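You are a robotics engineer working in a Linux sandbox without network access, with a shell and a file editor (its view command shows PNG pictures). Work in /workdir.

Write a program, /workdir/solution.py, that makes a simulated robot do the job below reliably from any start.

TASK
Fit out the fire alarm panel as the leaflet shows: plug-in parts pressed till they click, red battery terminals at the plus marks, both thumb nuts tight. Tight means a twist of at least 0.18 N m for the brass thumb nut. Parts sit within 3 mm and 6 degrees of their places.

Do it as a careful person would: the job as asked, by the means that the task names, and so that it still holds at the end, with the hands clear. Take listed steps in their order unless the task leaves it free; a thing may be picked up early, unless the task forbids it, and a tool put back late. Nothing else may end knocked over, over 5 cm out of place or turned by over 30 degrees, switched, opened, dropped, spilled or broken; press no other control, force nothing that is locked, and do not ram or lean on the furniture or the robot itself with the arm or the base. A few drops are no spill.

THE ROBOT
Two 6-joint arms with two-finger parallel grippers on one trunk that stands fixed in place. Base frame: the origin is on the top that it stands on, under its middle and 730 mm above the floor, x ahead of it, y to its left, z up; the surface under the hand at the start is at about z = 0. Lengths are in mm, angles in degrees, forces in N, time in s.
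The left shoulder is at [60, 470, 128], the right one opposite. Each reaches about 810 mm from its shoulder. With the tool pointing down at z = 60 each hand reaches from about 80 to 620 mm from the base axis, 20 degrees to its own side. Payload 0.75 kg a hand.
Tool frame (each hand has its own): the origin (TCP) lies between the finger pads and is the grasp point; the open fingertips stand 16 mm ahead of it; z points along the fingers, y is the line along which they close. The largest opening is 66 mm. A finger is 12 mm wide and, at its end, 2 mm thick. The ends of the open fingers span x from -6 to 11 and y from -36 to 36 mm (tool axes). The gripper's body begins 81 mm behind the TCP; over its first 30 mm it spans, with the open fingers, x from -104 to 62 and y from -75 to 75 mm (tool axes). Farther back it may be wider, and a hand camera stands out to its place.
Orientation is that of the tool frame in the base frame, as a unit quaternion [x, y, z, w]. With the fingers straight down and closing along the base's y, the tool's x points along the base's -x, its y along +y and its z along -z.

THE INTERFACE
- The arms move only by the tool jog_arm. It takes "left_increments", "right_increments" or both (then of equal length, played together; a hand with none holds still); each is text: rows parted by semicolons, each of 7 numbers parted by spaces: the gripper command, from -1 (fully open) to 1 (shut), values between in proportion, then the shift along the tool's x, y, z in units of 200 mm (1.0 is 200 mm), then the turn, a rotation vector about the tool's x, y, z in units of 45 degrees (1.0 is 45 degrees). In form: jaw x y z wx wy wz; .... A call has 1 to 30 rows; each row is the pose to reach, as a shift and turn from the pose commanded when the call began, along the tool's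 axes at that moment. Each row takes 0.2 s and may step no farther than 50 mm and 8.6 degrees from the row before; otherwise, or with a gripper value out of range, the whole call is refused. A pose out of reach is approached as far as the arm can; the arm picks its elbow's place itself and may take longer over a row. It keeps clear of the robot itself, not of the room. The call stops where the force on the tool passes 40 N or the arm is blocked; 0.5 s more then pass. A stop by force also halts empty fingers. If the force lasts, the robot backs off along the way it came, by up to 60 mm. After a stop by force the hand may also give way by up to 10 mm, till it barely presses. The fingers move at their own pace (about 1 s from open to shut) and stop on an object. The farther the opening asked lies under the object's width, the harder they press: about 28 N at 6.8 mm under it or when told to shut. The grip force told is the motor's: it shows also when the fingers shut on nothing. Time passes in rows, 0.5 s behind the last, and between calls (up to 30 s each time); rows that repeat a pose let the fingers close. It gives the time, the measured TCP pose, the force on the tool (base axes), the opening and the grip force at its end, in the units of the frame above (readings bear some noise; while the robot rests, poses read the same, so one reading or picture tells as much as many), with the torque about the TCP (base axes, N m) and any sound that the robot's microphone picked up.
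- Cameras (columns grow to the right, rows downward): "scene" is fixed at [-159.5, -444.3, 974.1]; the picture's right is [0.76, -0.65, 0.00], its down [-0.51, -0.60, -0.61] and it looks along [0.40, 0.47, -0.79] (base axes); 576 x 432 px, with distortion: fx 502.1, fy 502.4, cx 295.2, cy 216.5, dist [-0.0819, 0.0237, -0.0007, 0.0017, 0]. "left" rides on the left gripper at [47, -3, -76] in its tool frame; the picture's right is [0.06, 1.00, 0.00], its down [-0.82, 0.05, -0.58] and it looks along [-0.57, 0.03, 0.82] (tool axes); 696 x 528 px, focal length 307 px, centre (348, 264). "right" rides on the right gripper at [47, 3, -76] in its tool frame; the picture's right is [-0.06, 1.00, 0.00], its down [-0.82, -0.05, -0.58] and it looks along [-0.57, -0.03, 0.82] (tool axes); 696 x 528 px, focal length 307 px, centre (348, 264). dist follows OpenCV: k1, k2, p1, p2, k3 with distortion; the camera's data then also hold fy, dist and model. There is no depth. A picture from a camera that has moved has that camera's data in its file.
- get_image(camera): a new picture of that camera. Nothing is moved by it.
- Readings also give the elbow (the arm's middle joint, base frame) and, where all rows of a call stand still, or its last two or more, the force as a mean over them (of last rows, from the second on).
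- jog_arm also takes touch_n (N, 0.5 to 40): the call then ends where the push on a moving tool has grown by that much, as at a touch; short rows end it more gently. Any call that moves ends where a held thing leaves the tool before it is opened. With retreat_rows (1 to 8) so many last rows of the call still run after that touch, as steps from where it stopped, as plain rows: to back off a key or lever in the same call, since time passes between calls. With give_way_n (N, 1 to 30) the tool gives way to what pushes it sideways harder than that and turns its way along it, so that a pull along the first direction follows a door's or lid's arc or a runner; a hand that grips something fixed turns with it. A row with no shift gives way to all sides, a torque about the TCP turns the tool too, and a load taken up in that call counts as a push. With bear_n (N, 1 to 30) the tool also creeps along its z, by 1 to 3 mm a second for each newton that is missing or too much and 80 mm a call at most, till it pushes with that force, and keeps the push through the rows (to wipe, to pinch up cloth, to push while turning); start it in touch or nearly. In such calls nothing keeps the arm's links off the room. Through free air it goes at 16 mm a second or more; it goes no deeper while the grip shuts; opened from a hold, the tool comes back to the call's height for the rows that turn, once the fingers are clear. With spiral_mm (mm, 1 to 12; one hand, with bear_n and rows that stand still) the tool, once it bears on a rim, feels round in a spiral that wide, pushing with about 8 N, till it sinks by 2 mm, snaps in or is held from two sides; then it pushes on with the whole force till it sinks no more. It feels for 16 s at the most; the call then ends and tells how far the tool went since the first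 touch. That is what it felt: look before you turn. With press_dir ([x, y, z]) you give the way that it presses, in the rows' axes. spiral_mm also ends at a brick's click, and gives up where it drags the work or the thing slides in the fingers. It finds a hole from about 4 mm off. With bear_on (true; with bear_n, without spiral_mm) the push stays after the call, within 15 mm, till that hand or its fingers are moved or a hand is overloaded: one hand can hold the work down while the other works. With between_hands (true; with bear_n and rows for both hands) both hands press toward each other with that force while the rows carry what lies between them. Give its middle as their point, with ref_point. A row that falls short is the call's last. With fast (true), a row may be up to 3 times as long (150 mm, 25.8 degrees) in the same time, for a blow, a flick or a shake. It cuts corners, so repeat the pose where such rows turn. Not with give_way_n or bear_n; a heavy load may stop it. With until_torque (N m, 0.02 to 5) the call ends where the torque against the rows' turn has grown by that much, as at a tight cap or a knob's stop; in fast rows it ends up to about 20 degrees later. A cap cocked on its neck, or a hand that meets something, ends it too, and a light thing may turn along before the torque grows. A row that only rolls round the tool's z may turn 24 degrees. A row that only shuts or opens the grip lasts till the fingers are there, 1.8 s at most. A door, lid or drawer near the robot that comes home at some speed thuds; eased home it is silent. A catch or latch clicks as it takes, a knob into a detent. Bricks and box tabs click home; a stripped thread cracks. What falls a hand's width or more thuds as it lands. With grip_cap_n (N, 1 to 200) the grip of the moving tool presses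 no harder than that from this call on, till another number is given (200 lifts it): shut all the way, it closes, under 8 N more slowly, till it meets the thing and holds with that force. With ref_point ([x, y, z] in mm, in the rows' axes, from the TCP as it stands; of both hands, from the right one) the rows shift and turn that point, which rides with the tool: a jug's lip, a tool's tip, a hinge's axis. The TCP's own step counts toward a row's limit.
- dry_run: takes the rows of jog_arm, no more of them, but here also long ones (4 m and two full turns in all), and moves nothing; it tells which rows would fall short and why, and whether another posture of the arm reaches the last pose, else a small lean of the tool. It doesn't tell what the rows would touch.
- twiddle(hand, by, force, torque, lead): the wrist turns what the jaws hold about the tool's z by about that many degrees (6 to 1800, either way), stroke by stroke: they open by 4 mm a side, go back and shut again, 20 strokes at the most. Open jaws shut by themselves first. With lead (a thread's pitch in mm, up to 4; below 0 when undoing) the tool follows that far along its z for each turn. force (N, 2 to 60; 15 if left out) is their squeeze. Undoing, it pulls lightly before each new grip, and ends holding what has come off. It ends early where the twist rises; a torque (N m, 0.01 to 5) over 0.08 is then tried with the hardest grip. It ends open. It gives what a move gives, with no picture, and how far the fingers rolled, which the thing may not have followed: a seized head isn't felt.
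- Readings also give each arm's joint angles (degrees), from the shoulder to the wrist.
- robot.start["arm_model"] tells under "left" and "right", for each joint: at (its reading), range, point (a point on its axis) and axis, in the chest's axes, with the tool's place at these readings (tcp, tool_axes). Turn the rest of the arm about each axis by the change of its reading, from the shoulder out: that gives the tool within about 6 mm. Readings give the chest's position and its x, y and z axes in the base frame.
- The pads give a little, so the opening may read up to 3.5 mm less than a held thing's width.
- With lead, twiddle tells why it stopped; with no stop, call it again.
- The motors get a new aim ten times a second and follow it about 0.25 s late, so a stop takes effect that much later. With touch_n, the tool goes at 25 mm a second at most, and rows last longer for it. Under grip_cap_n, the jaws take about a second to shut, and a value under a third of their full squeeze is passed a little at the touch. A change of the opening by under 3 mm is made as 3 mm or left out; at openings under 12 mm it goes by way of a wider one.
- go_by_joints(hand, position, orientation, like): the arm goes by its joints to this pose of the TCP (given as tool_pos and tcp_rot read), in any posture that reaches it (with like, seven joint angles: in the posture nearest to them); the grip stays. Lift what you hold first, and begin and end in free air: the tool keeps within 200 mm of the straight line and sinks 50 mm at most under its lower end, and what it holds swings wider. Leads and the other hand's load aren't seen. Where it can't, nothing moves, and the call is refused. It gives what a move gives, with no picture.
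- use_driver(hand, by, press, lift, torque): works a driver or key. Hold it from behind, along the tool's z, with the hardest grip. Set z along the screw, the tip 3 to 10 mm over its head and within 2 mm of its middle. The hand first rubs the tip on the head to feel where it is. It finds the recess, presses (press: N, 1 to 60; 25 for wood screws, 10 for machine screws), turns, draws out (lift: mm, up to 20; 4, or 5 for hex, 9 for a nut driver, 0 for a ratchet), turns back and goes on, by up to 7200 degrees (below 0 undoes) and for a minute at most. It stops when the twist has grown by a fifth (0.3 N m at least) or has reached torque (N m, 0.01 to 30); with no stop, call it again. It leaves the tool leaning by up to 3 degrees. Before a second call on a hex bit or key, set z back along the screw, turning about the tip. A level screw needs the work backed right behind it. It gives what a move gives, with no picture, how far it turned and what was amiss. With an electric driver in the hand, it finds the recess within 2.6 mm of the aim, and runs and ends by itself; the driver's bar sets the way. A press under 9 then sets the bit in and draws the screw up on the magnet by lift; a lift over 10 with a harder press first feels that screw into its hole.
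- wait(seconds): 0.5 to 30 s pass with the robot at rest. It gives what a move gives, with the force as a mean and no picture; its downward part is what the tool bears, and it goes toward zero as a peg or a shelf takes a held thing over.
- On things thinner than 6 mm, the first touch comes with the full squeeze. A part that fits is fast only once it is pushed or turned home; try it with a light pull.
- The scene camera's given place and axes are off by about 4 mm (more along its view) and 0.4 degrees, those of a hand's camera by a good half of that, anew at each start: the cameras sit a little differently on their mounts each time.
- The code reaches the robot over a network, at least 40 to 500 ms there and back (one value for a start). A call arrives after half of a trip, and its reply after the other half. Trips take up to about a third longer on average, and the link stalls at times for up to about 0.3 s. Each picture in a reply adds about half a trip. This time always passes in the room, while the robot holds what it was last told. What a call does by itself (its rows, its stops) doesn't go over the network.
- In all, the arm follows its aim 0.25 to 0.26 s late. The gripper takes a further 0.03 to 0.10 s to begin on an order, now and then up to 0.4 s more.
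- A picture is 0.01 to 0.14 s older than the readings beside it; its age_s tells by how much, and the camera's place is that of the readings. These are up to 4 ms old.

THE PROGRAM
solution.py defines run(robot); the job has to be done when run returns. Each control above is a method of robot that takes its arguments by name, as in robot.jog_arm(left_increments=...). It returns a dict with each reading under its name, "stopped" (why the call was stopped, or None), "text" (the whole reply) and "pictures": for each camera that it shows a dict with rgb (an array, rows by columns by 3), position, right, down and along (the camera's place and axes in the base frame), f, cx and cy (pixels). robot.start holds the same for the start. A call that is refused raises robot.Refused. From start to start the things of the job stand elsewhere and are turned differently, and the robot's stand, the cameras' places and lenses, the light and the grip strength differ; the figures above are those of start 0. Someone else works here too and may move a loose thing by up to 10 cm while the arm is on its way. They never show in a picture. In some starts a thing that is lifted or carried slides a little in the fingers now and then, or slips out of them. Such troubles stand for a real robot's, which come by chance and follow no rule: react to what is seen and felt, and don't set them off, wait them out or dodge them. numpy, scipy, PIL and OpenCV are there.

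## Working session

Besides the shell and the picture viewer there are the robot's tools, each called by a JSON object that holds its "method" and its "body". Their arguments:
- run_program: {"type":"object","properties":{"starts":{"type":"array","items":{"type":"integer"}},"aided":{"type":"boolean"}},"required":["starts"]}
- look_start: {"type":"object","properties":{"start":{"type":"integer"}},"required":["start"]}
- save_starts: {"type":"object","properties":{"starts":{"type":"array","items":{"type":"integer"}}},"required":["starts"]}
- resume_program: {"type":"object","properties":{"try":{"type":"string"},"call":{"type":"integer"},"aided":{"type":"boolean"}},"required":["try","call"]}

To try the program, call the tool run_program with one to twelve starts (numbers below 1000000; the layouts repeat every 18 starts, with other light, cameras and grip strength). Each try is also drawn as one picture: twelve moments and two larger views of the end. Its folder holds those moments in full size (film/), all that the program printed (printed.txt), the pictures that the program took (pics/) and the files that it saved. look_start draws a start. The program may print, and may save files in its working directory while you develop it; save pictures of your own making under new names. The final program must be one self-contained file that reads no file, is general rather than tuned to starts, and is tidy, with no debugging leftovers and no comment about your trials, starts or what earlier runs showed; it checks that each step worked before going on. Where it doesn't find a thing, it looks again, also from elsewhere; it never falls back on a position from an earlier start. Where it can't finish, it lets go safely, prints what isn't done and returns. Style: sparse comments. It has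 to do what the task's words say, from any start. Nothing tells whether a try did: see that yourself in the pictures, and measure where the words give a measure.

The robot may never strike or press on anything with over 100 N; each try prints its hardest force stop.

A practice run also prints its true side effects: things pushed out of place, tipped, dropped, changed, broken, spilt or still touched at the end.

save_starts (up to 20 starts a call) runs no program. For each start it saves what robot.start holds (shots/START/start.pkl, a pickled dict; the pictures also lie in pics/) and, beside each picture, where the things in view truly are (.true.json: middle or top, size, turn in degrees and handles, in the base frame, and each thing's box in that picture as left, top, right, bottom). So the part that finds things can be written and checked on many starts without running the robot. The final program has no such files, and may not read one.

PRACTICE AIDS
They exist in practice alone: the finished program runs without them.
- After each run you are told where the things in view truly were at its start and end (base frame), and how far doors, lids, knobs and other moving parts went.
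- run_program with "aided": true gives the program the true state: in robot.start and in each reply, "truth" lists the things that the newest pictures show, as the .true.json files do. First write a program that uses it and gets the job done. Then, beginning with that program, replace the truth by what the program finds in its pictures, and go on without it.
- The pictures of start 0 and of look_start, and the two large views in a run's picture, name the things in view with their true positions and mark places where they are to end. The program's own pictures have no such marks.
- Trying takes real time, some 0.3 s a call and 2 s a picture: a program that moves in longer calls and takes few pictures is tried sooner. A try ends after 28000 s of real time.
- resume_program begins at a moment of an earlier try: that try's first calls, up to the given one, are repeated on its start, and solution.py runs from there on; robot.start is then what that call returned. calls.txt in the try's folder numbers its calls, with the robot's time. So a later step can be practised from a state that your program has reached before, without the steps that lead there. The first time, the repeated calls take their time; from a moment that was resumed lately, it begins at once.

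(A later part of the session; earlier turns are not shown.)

```bash
cd /workdir && ls -la . src dev && wc -l src/*.py dev/*.py
```

```text
.:
total 128
drwxr-xr-x  9 agent agent  4096 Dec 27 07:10 .
drwxr-xr-x 22 root  root   4096 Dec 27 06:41 ..
drwxr-xr-x  2 agent agent  4096 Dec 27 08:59 __pycache__
drwxr-xr-x  2 agent agent  4096 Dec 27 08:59 dev
drwxr-xr-x  2 agent agent  4096 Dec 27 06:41 pics
drwxr-xr-x 35 agent agent  4096 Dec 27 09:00 runs
drwxr-xr-x 20 agent agent  4096 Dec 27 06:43 shots
-rw-r--r--  1 agent agent 88998 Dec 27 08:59 solution.py
drwxr-xr-x  2 agent agent  4096 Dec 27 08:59 src
drwxr-xr-x  3 agent agent  4096 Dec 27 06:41 start0

dev:
total 112
drwxr-xr-x 2 agent agent 4096 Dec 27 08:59 .
drwxr-xr-x 9 agent agent 4096 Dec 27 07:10 ..
-rw-r--r-- 1 agent agent 3408 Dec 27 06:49 base.py
-rwxr-xr-x 1 agent agent  156 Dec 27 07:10 build.sh
-rw-r--r-- 1 agent agent 3841 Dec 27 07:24 bundle.py
-rw-r--r-- 1 agent agent 1476 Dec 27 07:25 data.py
-rw-r--r-- 1 agent agent 6170 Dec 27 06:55 edge0.py
-rw-r--r-- 1 agent agent 2215 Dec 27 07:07 fitfinger.py
-rw-r--r-- 1 agent agent 3392 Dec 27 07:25 fitmisc.py
-rw-r--r-- 1 agent agent 3088 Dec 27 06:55 fitpanel.py
-rw-r--r-- 1 agent agent 2193 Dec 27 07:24 fitparts.py
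-rw-r--r-- 1 agent agent 5820 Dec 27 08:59 main_lab.py
-rw-r--r-- 1 agent agent  313 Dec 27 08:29 main_part.py
-rw-r--r-- 1 agent agent 1279 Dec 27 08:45 main_stiff.py
-rw-r--r-- 1 agent agent  784 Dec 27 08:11 main_survey.py
-rw-r--r-- 1 agent agent  839 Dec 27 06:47 mont.py
-rw-r--r-- 1 agent agent 1484 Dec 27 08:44 show.py
-rw-r--r-- 1 agent agent  761 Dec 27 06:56 t1.py
-rw-r--r-- 1 agent agent 1335 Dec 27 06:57 t2.py
-rw-r--r-- 1 agent agent  954 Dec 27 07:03 t3.py
-rw-r--r-- 1 agent agent 2301 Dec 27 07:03 t4.py
-rw-r--r-- 1 agent agent 1557 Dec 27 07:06 t5.py
-rw-r--r-- 1 agent agent 1845 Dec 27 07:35 t_det.py
-rw-r--r-- 1 agent agent 2044 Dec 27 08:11 t_plan.py
-rw-r--r-- 1 agent agent 1618 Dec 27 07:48 t_world.py
-rw-r--r-- 1 agent agent  760 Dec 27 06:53 util.py

src:
total 112
drwxr-xr-x 2 agent agent  4096 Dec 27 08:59 .
drwxr-xr-x 9 agent agent  4096 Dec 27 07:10 ..
-rw-r--r-- 1 agent agent  3997 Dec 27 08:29 00_geometry.py
-rw-r--r-- 1 agent agent  7213 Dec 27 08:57 10_things.py
-rw-r--r-- 1 agent agent 13113 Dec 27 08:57 20_edges.py
-rw-r--r-- 1 agent agent  8703 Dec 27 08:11 25_detect.py
-rw-r--r-- 1 agent agent  2006 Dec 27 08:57 27_held.py
-rw-r--r-- 1 agent agent 13424 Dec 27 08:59 30_arm.py
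-rw-r--r-- 1 agent agent  8409 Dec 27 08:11 40_world.py
-rw-r--r-- 1 agent agent 12290 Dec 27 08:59 50_plan.py
-rw-r--r-- 1 agent agent  5872 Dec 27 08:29 60_setup.py
-rw-r--r-- 1 agent agent  8151 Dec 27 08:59 70_job.py
   129 src/00_geometry.py
   138 src/10_things.py
   230 src/20_edges.py
   153 src/25_detect.py
    30 src/27_held.py
   282 src/30_arm.py
   150 src/40_world.py
   219 src/50_plan.py
   110 src/60_setup.py
   160 src/70_job.py
    61 dev/base.py
    59 dev/bundle.py
    29 dev/data.py
    97 dev/edge0.py
    37 dev/fitfinger.py
    48 dev/fitmisc.py
    48 dev/fitpanel.py
    34 dev/fitparts.py
    92 dev/main_lab.py
     8 dev/main_part.py
    18 dev/main_stiff.py
    15 dev/main_survey.py
    18 dev/mont.py
    24 dev/show.py
    13 dev/t1.py
    24 dev/t2.py
    15 dev/t3.py
    38 dev/t4.py
    24 dev/t5.py
    34 dev/t_det.py
    33 dev/t_plan.py
    24 dev/t_world.py
    14 dev/util.py
  2408 total
```

```bash
cd /workdir && cat src/00_geometry.py src/10_things.py
```

```text
"""Fits out the fire alarm panel. Lengths in mm, angles in degrees, poses as 4x4 matrices."""
import collections
import copy
import itertools
import os, pickle  # DBG

import cv2
import numpy as np
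from scipy.spatial.transform import Rotation

np.set_printoptions(suppress=True, linewidth=200, precision=2)  # DBG
DBG = dict(file=None, pics=[], time=0.0, calls=0)  # DBG
def log(*a):  # DBG
    if DBG['file']: print('%.0f/%d' % (DBG['time'], DBG['calls']), *a, file=DBG['file'], flush=True)  # DBG


class Trouble(Exception):
    """A step went wrong and has to be tried again."""


# ---------------------------------------------------------------- geometry

def pose(axes=np.eye(3), place=(0, 0, 0)):
    T = np.eye(4)
    T[:3, :3], T[:3, 3] = axes, place
    return T


def shift(x=0.0, y=0.0, z=0.0):
    return pose(place=(x, y, z))


def turn(axis, angle):
    i, j = {'x': (1, 2), 'y': (2, 0), 'z': (0, 1)}[axis]
    T = np.eye(4)
    T[i, i] = T[j, j] = np.cos(np.radians(angle))
    T[j, i] = np.sin(np.radians(angle))
    T[i, j] = -T[j, i]
    return T


def inv(T):
    return pose(T[:3, :3].T, -T[:3, :3].T @ T[:3, 3])


def carry(T, points):
    return np.asarray(points, float) @ T[:3, :3].T + T[:3, 3]


def nudge(T, twist):
    """Shifts a pose and turns it about its own origin, both in the outer axes."""
    return pose(Rotation.from_rotvec(twist[3:], degrees=True).as_matrix() @ T[:3, :3], T[:3, 3] + twist[:3])


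def offset(A, B):
    """The twist that nudges B into A."""
    return np.r_[A[:3, 3] - B[:3, 3], Rotation.from_matrix(A[:3, :3] @ B[:3, :3].T).as_rotvec(degrees=True)]


def size(v):
    return float(np.linalg.norm(v))


def unit(v):
    return v / (np.linalg.norm(v, axis=-1, keepdims=True) + 1e-12)


def heading(v):
    return float(np.degrees(np.arctan2(v[1], v[0])))


def wrap(angle, period=360):
    return (angle + period / 2) % period - period / 2


DOWN = turn('y', 180)


def pointing(place, yaw=0.0, lean=0.0):
    """A tool pose, fingers down; the camera faces along yaw, and lean swings the fingers that way."""
    return shift(*place) @ turn('z', yaw) @ turn('y', -lean) @ DOWN


def rectangle(x, y, a, b):
    return np.array([x, y]) + np.array([[-a, -b], [a, -b], [a, b], [-a, b]]) / 2


def circle(x, y, diameter, sides=16):
    a = np.arange(sides) * 2 * np.pi / sides
    return np.array([x, y]) + np.c_[np.cos(a), np.sin(a)] * diameter / 2


class Solid:
    """A convex body between two rings of corners."""

    def __init__(self, low, high, colour):
        self.low, self.high, self.colour = low, high, colour
        self.corners = np.r_[low, high]
        cap = np.cross(high[1] - high[0], high[2] - high[1])
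        normals = unit(np.r_[np.cross(np.roll(low, -1, 0) - low, high - low), [cap, cap]])
        anchors = np.r_[low, high[:1], low[:1]]
        self.normals = normals * np.sign(((anchors - self.corners.mean(0)) * normals).sum(1))[:, None]
        self.levels = (self.normals * anchors).sum(1)
        self.edges = np.stack([np.r_[high, low, low], np.r_[np.roll(high, -1, 0), np.roll(low, -1, 0), high]], 1)

    def moved(self, T):
        return Solid(carry(T, self.low), carry(T, self.high), self.colour)

    def depth(self, points):
        """How far points lie inside (negative outside)."""
        return (self.levels - points @ self.normals.T).min(-1)


def prism(outline, z0, z1, colour=(0, 0, 0)):
    ones = np.ones(len(outline))
    return Solid(np.c_[outline, z0 * ones], np.c_[outline, z1 * ones], colour)


def frame(x, y, a, b, wall, z0, z1, colour):
    sides = [rectangle(x + s * (a + wall) / 2, y, wall, b + 2 * wall) for s in (-1, 1)]
    sides += [rectangle(x, y + s * (b + wall) / 2, a, wall) for s in (-1, 1)]
    return [prism(side, z0, z1, colour) for side in sides]


def ring(x, y, inner, outer, z0, z1, colour, sides=12):
    a, b = circle(x, y, inner, sides), circle(x, y, outer, sides)
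    return [prism(np.array([a[i - 1], b[i - 1], b[i], a[i]]), z0, z1, colour) for i in range(sides)]


# ---------------------------------------------------------------- the panel and the hand
# The work frame is the panel's: origin on the table under its middle, x toward the plus marks, z up.

TABLE = np.array([130.0, 130.0, 130.0])
BLACK, CLEAR = (30, 30, 30), (108, 115, 122)
FLOOR_TOP, BOARD_TOP, BLOCK_TOP, RIM_TOP, STUD_TOP = 4.1, 9.8, 15.3, 21.8, 74.0
SOCKET_DEPTH, FOOT, BATTERY_TOP, BAR_THICKNESS = 5.5, 6.25, 52.0, 9.7
ZONES = {'blue': (12, (50, 82, 149)), 'green': (52, (52, 121, 66)),
         'yellow': (92, (187, 147, 42)), 'red': (132, (159, 50, 47))}
FUSES = {'brown': (74, (106, 68, 49)), 'orange': (102, (187, 92, 40)), 'purple': (130, (92, 58, 134))}
RELAYS, BAYS, STUDS = (28, -13), (-80, -125), (-50, -155)


def panel_solids():
    solids = [prism(rectangle(0, 0, 194, 324), 0, FLOOR_TOP, (150, 145, 130)),
              prism(rectangle(0, 60, 179.6, 187.8), FLOOR_TOP, BOARD_TOP, (45, 90, 55)),
              prism(rectangle(-58, 102, 32.8, 78.6), BOARD_TOP, BLOCK_TOP, (52, 48, 50))]
    solids += frame(0, 0, 193.8, 323.8, 3.1, 0, RIM_TOP, (175, 170, 155))
    solids += ring(12, -20, 14.5, 21.7, BOARD_TOP, BLOCK_TOP, (180, 180, 175))
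    for y, colour in ZONES.values():
        solids += frame(55, y, 43.7, 15.7, 2.4, BOARD_TOP, BLOCK_TOP, colour)
        solids += frame(-2, y, 12.7, 18.7, 2.3, BOARD_TOP, BLOCK_TOP, BLACK)
    for y, colour in FUSES.values():
        solids += frame(-58, y, 20.6, 10.6, 2.4, BLOCK_TOP, BLOCK_TOP + SOCKET_DEPTH, colour)
    for y in RELAYS:
        solids += frame(-58, y, 25.7, 18.7, 2.3, BOARD_TOP, BLOCK_TOP, BLACK)
    for y in BAYS:
        solids += frame(0, y, 98.6, 25.7, 2.8, FLOOR_TOP, BLOCK_TOP, BLACK)
        solids += [prism(rectangle(x, y, 17.7, 17.7), FLOOR_TOP, FLOOR_TOP + 0.1, colour)
                   for x, colour in ((68, (150, 40, 35)), (-68, (40, 40, 40)))]
    return solids


class Kind:
    """A sort of loose part. Its own frame: origin in the middle of its underside, x along it, z up."""

    def __init__(self, name, extent, solids, count=1, light=(0.55, 1.25), sheen=75, foot=0.0):
        self.name, self.extent, self.count, self.light, self.sheen = name, np.array(extent, float), count, light, sheen
        self.solids, self.foot, self.round = solids, foot, extent[0] == extent[1]
        self.centre = np.array([0, 0, extent[2] / 2])

    def alike(self, T):
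        """The poses that look the same as this one."""
        return [T @ turn('z', a) for a in range(0, 360, 30 if self.round else 360 if self is BATTERY else 180)]

    def resting(self, up):
        """Its pose on the table at the origin when its own direction `up` points upward."""
        R = {(0, 0, 1): np.eye(4), (0, 0, -1): turn('x', 180), (0, 1, 0): turn('x', 90), (0, -1, 0): turn('x', -90),
             (1, 0, 0): turn('y', -90), (-1, 0, 0): turn('y', 90)}[up]
        return shift(z=abs(self.extent @ up) / 2) @ R @ shift(*-self.centre)


def plug_in(name, a, b, h, colour, count=1, dots=(), **look):
    """Edges are rounded off, so a part looks a little smaller than it is."""
    if a == b:
        body, foot = circle(0, 0, a - 0.4, 20), circle(0, 0, 13.8, 20)
    else:
        body, foot = rectangle(0, 0, a - 0.3, b - 0.5), rectangle(0, 0, a - 3.4, b - 3.1)
    solids = [prism(body, FOOT, h - 0.3, colour), prism(foot, 0.1, FOOT, (40, 40, 40))]
    solids += [prism(circle(x, 0, 6.4, 12), h - 0.3, h - 0.1, shade) for x, shade in dots]
    return Kind(name, (a, b, h), solids, count, foot=FOOT, **look)


PLUG = plug_in('terminal plug', 21, 15, 21, (72, 143, 87), 4, [(x, (135, 135, 138)) for x in (-5, 5)])
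FUSE = {name: plug_in(name + ' fuse', 23, 12, 21, colour) for name, (_, colour) in FUSES.items()}
BUZZER = plug_in('buzzer', 22, 22, 26, (42, 42, 42), 1, [(0, (170, 138, 58))], light=(0.4, 1.7), sheen=5)
RELAY = plug_in('relay', 28, 21, 36, (177, 175, 169), 2, light=(0.8, 1.45), sheen=5)
MODULE = {name: plug_in(name + ' zone module', 46, 18, 40, colour) for name, (_, colour) in ZONES.items()}
COVER = Kind('fuse cover', (84, 38, 31), [prism(rectangle(0, 0, 83.5, 37.5), 0, 30.5, CLEAR)])
BATTERY = Kind('battery', (97, 24, BATTERY_TOP),
               [prism(rectangle(0, 0, 96.4, 23.6), 0, BATTERY_TOP, (82, 82, 86))]
               + [prism(rectangle(x, 0, 16.3, 18), BATTERY_TOP, BATTERY_TOP + 0.2, colour)
                  for x, colour in ((37, (160, 52, 49)), (-37, (45, 45, 45)))], 2, (0.7, 1.35), 5)
BAR = Kind('clamp bar', (123, 18, BAR_THICKNESS),
           [prism(rectangle(0, 0, 122.4, 17.8), 0, 9.5, (156, 54, 51))]
           + [prism(circle(x, 0, 7.2, 12), -0.05, 9.55, (75, 30, 28)) for x in (-52.5, 52.5)])
NUT = Kind('thumb nut', (26, 26, 18),
           [prism(circle(0, 0, 25.9, 20), 5, 17.7, (140, 110, 33)), prism(circle(0, 0, 6.3, 12), 0, 17.75, (40, 30, 15))],
           2, (0.5, 2.2))
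KINDS = [PLUG, *FUSE.values(), *MODULE.values(), NUT, BAR, RELAY, BATTERY, BUZZER, COVER]

UPRIGHT = (0, 0, 1)

# The job in the leaflet's order: a kind and its place.
SEATS = ([(PLUG, shift(-2, y, BOARD_TOP) @ turn('z', 90)) for y, _ in ZONES.values()]
         + [(FUSE[name], shift(-58, y, BLOCK_TOP)) for name, (y, _) in FUSES.items()]
         + [(BUZZER, shift(12, -20, BOARD_TOP))]
         + [(RELAY, shift(-58, y, BOARD_TOP)) for y in RELAYS[::-1]]
         + [(MODULE[name], shift(55, y, BOARD_TOP)) for name, (y, _) in ZONES.items()]
         + [(COVER, shift(-58, 102, BOARD_TOP) @ turn('z', 90))]
         + [(BATTERY, shift(0, y, FLOOR_TOP)) for y in BAYS]
         + [(BAR, shift(0, np.mean(STUDS), FLOOR_TOP + BATTERY_TOP) @ turn('z', 90))]
         + [(NUT, shift(0, y, FLOOR_TOP + BATTERY_TOP + BAR_THICKNESS)) for y in STUDS])


class Thing:
    def __init__(self, kind, T, quality=1.0, distance=1e3):
        self.kind, self.pose, self.quality, self.distance = kind, T, quality, distance
        self.fitted, self.misses = False, 0

    @property
    def centre(self):
        return carry(self.pose, self.kind.centre)

    @property
    def up(self):
        axis = int(np.abs(self.pose[2, :3]).argmax())
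        return tuple(int(np.sign(self.pose[2, axis])) * (i == axis) for i in range(3))

    def lay(self, T):
        """Takes the pose on the table that is nearest to this one."""
        self.pose = T
        rest = self.kind.resting(self.up)
        self.pose = shift(*self.centre[:2]) @ turn('z', heading((T @ inv(rest))[:3, 0])) @ rest
        return self

    def solids(self):
        return [solid.moved(self.pose) for solid in self.kind.solids]

    def box(self):
        half = self.kind.extent / 2
        return self.pose @ shift(*self.kind.centre), half, half[0] * self.kind.round


# A finger's cross-sections along the tool's z: z, x from, x to, inner face, outer face.
FINGER = [(16, -2.8, 7.4, 0.2, 1.9), (-14, -13.7, 12.6, 3.3, 16.9), (-33, -27, 24, 5, 24), (-52, -26, 24, 7, 25)]
TIP = np.array([2.3, 0.0, 16.0])


def finger_solids(gap, pieces=3):
    solids = []
    for side in (-1, 1):
        rings = [np.array([[x, side * (gap / 2 + y), z] for x, y in ((x0, y0), (x1, y0), (x1, y1), (x0, y1))], float)
                 for z, x0, x1, y0, y1 in FINGER]
        solids += [Solid(rings[i], rings[i + 1], BLACK) for i in range(pieces)]
    return solids
```

```bash
cd /workdir && cat src/30_arm.py
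```

```text
# ---------------------------------------------------------------- the arms

UPPER_ARM, ELBOW_CRANK, FOREARM, HAND, REACH = 305.9, 11.27, 300.0, 199.7, 603.0
JOINT_LOW = np.array([-120, -95, 19, -100, 12, -171.0])
JOINT_HIGH = np.array([120, 67, 170, 100, 123, 171.0])
STIFFNESS = np.array([2.0, 5.2, 4.2, 1.0, 2.2, 0.5])  # N m per degree


def gravity_load(q):
    """Roughly how hard gravity turns each joint."""
    forearm = turn('y', q[1] + q[2])
    wrist = forearm @ turn('z', q[3])
    moment = np.cross((wrist @ turn('y', q[4]))[:3, 2], [0, 0, -1])
    elbow = forearm[0, 2] + 0.15 * moment[1]
    shoulder = elbow + 1.3 * np.sin(np.radians(q[1] + ELBOW_CRANK))
    return np.array([0, shoulder, elbow, moment @ forearm[:3, 2], moment @ wrist[:3, 1], 0])


class Arm:
    """One arm. Joint vectors are as read; `errors` (offsets, flex, camera mount) turn them into true poses."""

    def __init__(self, robot, side):
        self.robot, self.side, self.sign = robot, side, -1 if side == 'left' else 1
        model = robot.start['arm_model'][side]
        self.shoulder = np.array(robot.start['chest position']) + model['point'][1]
        self.errors, self.base = np.zeros(16), np.eye(4)
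        self.slack, self.opening, self.q = np.zeros(6), 66.0, np.zeros(6)
        self.read(robot.start)
        self.anchor()
        tool = pose(np.array(model['tool_axes']).T, robot.start[side + '_tool_pos'])
        picture = robot.start['pictures'][side]
        self.stated_mount = inv(tool) @ self.stated_camera(picture)
        self.tint = View(picture, self.stated_camera(picture), self.stated_mount, self.gap).table_tint()

    def read(self, reply):
        side = self.side
        DBG['time'] = reply['time_s']; DBG['calls'] += 1  # DBG
        stated = pose(Rotation.from_quat(reply[side + '_tcp_rot']).as_matrix(), reply[side + '_tool_pos'])
        self.q = self.inverse(stated)
        self.gap, self.force = reply[side + '_finger_gap'], self.base[:3, :3] @ reply[side + '_contact_force']
        self.text, self.stopped = reply['text'], reply['stopped']
        DBG['text'] = self.text  # DBG
        return reply

    @staticmethod
    def stated_camera(picture):
        axes = np.array([picture['right'], picture['down'], picture['along']]).T
        return pose(Rotation.from_matrix(axes).as_matrix(), picture['position'])

    def elbow(self, q):
        return shift(*self.shoulder) @ turn('z', self.sign * q[0]) @ turn('y', q[1] + ELBOW_CRANK) @ shift(z=UPPER_ARM)

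    def forward(self, q):
        wrist = self.elbow(q) @ turn('y', q[2] - ELBOW_CRANK) @ shift(z=FOREARM) @ turn('z', self.sign * q[3])
        return wrist @ turn('y', q[4]) @ turn('z', self.sign * q[5]) @ shift(z=HAND)

    def inverse(self, T):
        w = T[:3, 3] - HAND * T[:3, 2] - self.shoulder
        reach = np.clip(size(w), 10, UPPER_ARM + FOREARM - 1e-6)
        bend = np.degrees(np.arccos((reach ** 2 - UPPER_ARM ** 2 - FOREARM ** 2) / (2 * UPPER_ARM * FOREARM)))
        lift = np.degrees(np.arctan2(size(w[:2]), w[2])
                          - np.arccos((reach ** 2 + UPPER_ARM ** 2 - FOREARM ** 2) / (2 * reach * UPPER_ARM)))
        M = (turn('z', heading(w)) @ turn('y', lift + bend)).T[:3, :3] @ T[:3, :3]
        return np.array([self.sign * heading(w), lift - ELBOW_CRANK, bend + ELBOW_CRANK, self.sign * heading(M[:, 2]),
                         np.degrees(np.arccos(np.clip(M[2, 2], -1, 1))), self.sign * heading([-M[2, 0], M[2, 1]])])

    @staticmethod
    def bend(q, errors):
        return errors[:6] + np.r_[0, errors[6:10], 0] * gravity_load(q)

    def tool(self, q=None):
        q = self.q if q is None else q
        return self.base @ self.forward(q + self.bend(q, self.errors))

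    def mount(self):
        return nudge(self.stated_mount, self.errors[10:])

    def aim(self, T):
        q = self.inverse(inv(self.base) @ T)
        return q - self.bend(q - self.errors[:6], self.errors)

    def reachable(self, T):
        """The pose, leaning just so far that the wrist is within reach."""
        ray = T[:3, 3] - carry(self.base, self.shoulder)
        allowed = np.arccos(np.clip((size(ray) ** 2 + HAND ** 2 - REACH ** 2) / (2 * size(ray) * HAND), -1, 1))
        excess = np.degrees(np.arccos(np.clip(unit(ray) @ T[:3, 2], -1, 1)) - allowed)
        return nudge(T, np.r_[0, 0, 0, excess * unit(np.cross(T[:3, 2], ray))]) if excess > 0 else T

    def margin(self, T):
        """Degrees left to the nearest joint limit at this pose."""
        q = self.aim(T)
        return float(min((q - JOINT_LOW).min(), (JOINT_HIGH - q).min()))

    def rest_pose(self):
        return self.base @ pointing((260, -self.sign * 440, 210))

    def viewing(self, target, distance, yaw, lean, row=200):
        """The tool pose that shows the target in the middle of that row of the picture."""
        T = pointing((0, 0, 0), yaw, lean)
        camera = T @ self.mount()
        return shift(*(target - carry(camera, distance * unit(np.array([0, (row - 264) / 307, 1]))))) @ T

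    def look(self):
        reply = self.robot.get_image(camera=self.side)
        picture = reply['pictures'][self.side]
        DBG['calls'] += 1  # DBG
        q = self.inverse(self.stated_camera(picture) @ inv(self.stated_mount))
        view = View(picture, self.tool(q) @ self.mount(), self.mount(), self.gap)
        view.arm, view.q = self, q
        view.balance(self.tint)
        view.index = len(DBG['pics']); DBG['pics'].append(dict(pic={k: v for k, v in picture.items() if k != 'rgb'}, side=self.side, q=q, gap=self.gap, camera=view.camera, mount=view.mount, base=self.base, tint=self.tint, truth=reply.get('truth'), time=DBG['time'], call=DBG['calls']))  # DBG
        return view

    def command(self, q, slack):
        """The pose to ask for so that the joints, which sag and stick, come to rest at q."""
        load = gravity_load(q)[1]
        sag = np.array([0, 0.65 * load - 0.5, 0, 0, 0, 0])
        friction = np.array([0.14, 0.4 + 0.13 * abs(load), 0.4, 0.17, 0.2, 0.2])
        return self.forward(q - sag + friction * slack)

    def give(self, q, force):
        """How far the joints yield when the fingertips push with that force."""
        tips = np.array([carry(self.tool(q + step), TIP) for step in np.r_[np.eye(6) * 0.01, np.zeros((1, 6))]])
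        return np.degrees((tips[:6] - tips[6]) / 10) @ force / STIFFNESS

    def anchor(self):
        self.aimed, self.ordered = self.q, self.command(self.q, self.slack)

    def jog(self, rows, **options):
        jaw = np.clip(1 - self.opening / 33, -1, 1)
        text = '; '.join(' '.join('%.5f' % v for v in (jaw, *row[:3] / 200, *row[3:] / 45)) for row in rows)
        self.ordered = self.ordered @ nudge(np.eye(4), rows[-1])
        reply = self.read(self.robot.jog_arm(**{self.side + '_increments': text}, **options))
        if 'now the measured one' in self.text:
            self.aimed, self.ordered = self.q, self.forward(self.q)
        return reply

    def between(self, start, goal, step):
        change = offset(self.forward(goal), self.forward(start))
        count = int(max(size(change[:3]) / step, size(change[3:]) / 6.5, np.abs(goal - start).max() / 6.5)) + 1
        return [start + (goal - start) * k / count for k in range(1, count + 1)]

    def follow(self, stations, step=30.0, **options):
        """Moves through joint vectors; tells whether nothing stopped the arm."""
        path = [q for a, b in zip([self.aimed, *stations], stations) for q in self.between(a, b, step)]
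        while path:
            origin, rows = inv(self.ordered), [np.zeros(6)]
            while path and len(rows) <= 30:
                slack = np.clip(self.slack + (path[0] - self.aimed) / 0.08, -1, 1)
                row = offset(origin @ self.command(path[0], slack), np.eye(4))
                stride = offset(nudge(np.eye(4), row), nudge(np.eye(4), rows[-1]))
                excess = max(size(stride[:3]) / 48, size(stride[3:]) / 8.3)
                if size(row[3:]) > 170:
                    break
                if excess > 1:
                    rows.append(rows[-1] + (row - rows[-1]) * 0.6 / excess)
                    continue
                self.slack, self.aimed = slack, path.pop(0)
                rows.append(row)
            self.jog(rows[1:], **options)
            if self.stopped:
                log('   stopped:', self.stopped)  # DBG
                return False
            if not path:
                self.anchor()
        return True

    def bear(self, *steps):
        """Goes through poses, each with a force to push with, and lets the arm yield to what it meets."""
        origin, rows = inv(self.ordered), []
        for T, force in steps:
            q = self.aim(self.reachable(T))
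            self.slack, self.aimed = np.clip(self.slack + (q - self.aimed) / 0.08, -1, 1), q
            rows.append(offset(origin @ self.command(q + self.give(q, force), self.slack), np.eye(4)))
        self.jog(rows)

    def straight(self, start, goal, step=12.0):
        change = offset(goal, start)
        count = int(max(size(change[:3]) / step, size(change[3:]) / 6)) + 1
        return [self.aim(self.reachable(nudge(start, change * k / count))) for k in range(1, count + 1)]

    def slide(self, *goals, step=12.0, **options):
        """Moves the tool in straight lines through these poses."""
        legs = zip([self.tool(self.aimed), *goals], goals)
        return self.follow([q for start, goal in legs for q in self.straight(start, goal, step)], **options)

    def settle(self, goal, mm=0.7, degrees=0.5, tries=4):
        """Corrects the pose in small moves till the readings agree with the goal."""
        for _ in range(tries):
            miss = offset(self.reachable(goal), self.tool())
            log('      settle', miss)  # DBG
            if size(miss[:3]) < mm and size(miss[3:]) < degrees:
                return True
            self.slide(goal)
        return False

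    def set_jaws(self, opening, **options):
        self.opening = opening
        return self.jog([np.zeros(6)], **options)


class Calibration:
    """Finds where the panel stands and the arms' errors from the hand cameras' views of panel and fingers."""

    ARM_SPREAD = np.r_[2, 1.5, 1.5, 4, 2, 2, [0.4] * 4, 2.5, 2.5, 4, [0.3] * 3]
    SPREAD = np.r_[60, 60, 2.5, 10, ARM_SPREAD, ARM_SPREAD]
    NOISE = np.r_[[0.45] * 3, [0.1] * 3]

    def __init__(self, arms):
        self.arms, self.sightings, self.mounts = arms, [], {}
        self.start_at(np.zeros(3), 0)

    def start_at(self, place, yaw):
        self.guess = np.r_[place[:2], 0, yaw, np.zeros(32)]
        self.values, self.covariance = self.guess.copy(), np.diag(self.SPREAD ** 2)
        self.publish()

    def columns(self, arm):
        return np.r_[0:4, np.arange(16) + 4 + 16 * self.arms.index(arm)]

    @staticmethod
    def base(values):
        return inv(shift(*values[:3]) @ turn('z', values[3]))

    def publish(self):
        for arm in self.arms:
            arm.base, arm.errors = self.base(self.values), self.values[self.columns(arm)[4:]]

    def camera(self, arm, q, own):
        return self.base(own) @ arm.forward(q + arm.bend(q, own[4:])) @ nudge(arm.stated_mount, own[14:])

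    def linearised(self, arm, q):
        own = self.values[self.columns(arm)]
        camera, J = self.camera(arm, q, own), np.zeros((6, len(self.values)))
        for column, step in zip(self.columns(arm), np.eye(len(own)) * 0.01):
            J[:, column] = offset(self.camera(arm, q, own + step), camera) / 0.01
        return camera, J

    @staticmethod
    def lever(camera):
        """Turns a twist about the camera into the same motion about the work frame's origin."""
        L = np.eye(6)
        L[:3, 3:] = np.radians(np.cross(camera[:3, 3], np.eye(3)).T)
        return L

    def spread(self, view):
        """The covariance of the panel's apparent pose in this view."""
        camera, J = self.linearised(view.arm, view.q)
        L = self.lever(camera)
        return L @ (J @ self.covariance @ J.T + np.diag(self.NOISE ** 2)) @ L.T

    def add_panel(self, view, fit):
        camera = inv(fit.pose) @ view.camera
        L = self.lever(view.camera)
        noise = np.linalg.inv(L.T @ fit.information @ L + 1e-4 * np.eye(6)) + np.diag(self.NOISE ** 2)
        self.sightings.append([view.arm, view.q, camera, np.linalg.inv(noise), None])
        self.solve()

    def add_fingers(self, arm, place):
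        self.mounts[arm] = place - arm.stated_mount[:3, 3]
        self.solve()

    def solve(self):
        for _ in range(2):
            H = np.diag(self.SPREAD ** -2.0)
            wish = H @ self.guess
            for arm, place in self.mounts.items():
                columns, weight = self.columns(arm)[14:17], np.array([0.5, 0.3, 0.5]) ** -2
                H[columns, columns] += weight
                wish[columns] += weight * place
            for sighting in self.sightings:
                arm, q, seen, weight, linear = sighting
                if linear is None or np.abs(linear[0] - self.values).max() > 0.5:
                    camera, J = self.linearised(arm, q)
                    linear = sighting[4] = self.values, J, offset(seen, camera) + J @ self.values
                H += linear[1].T @ weight @ linear[1]
                wish += linear[1].T @ weight @ linear[2]
            self.covariance = np.linalg.inv(H)
            self.values = self.covariance @ wish
        self.publish()
```

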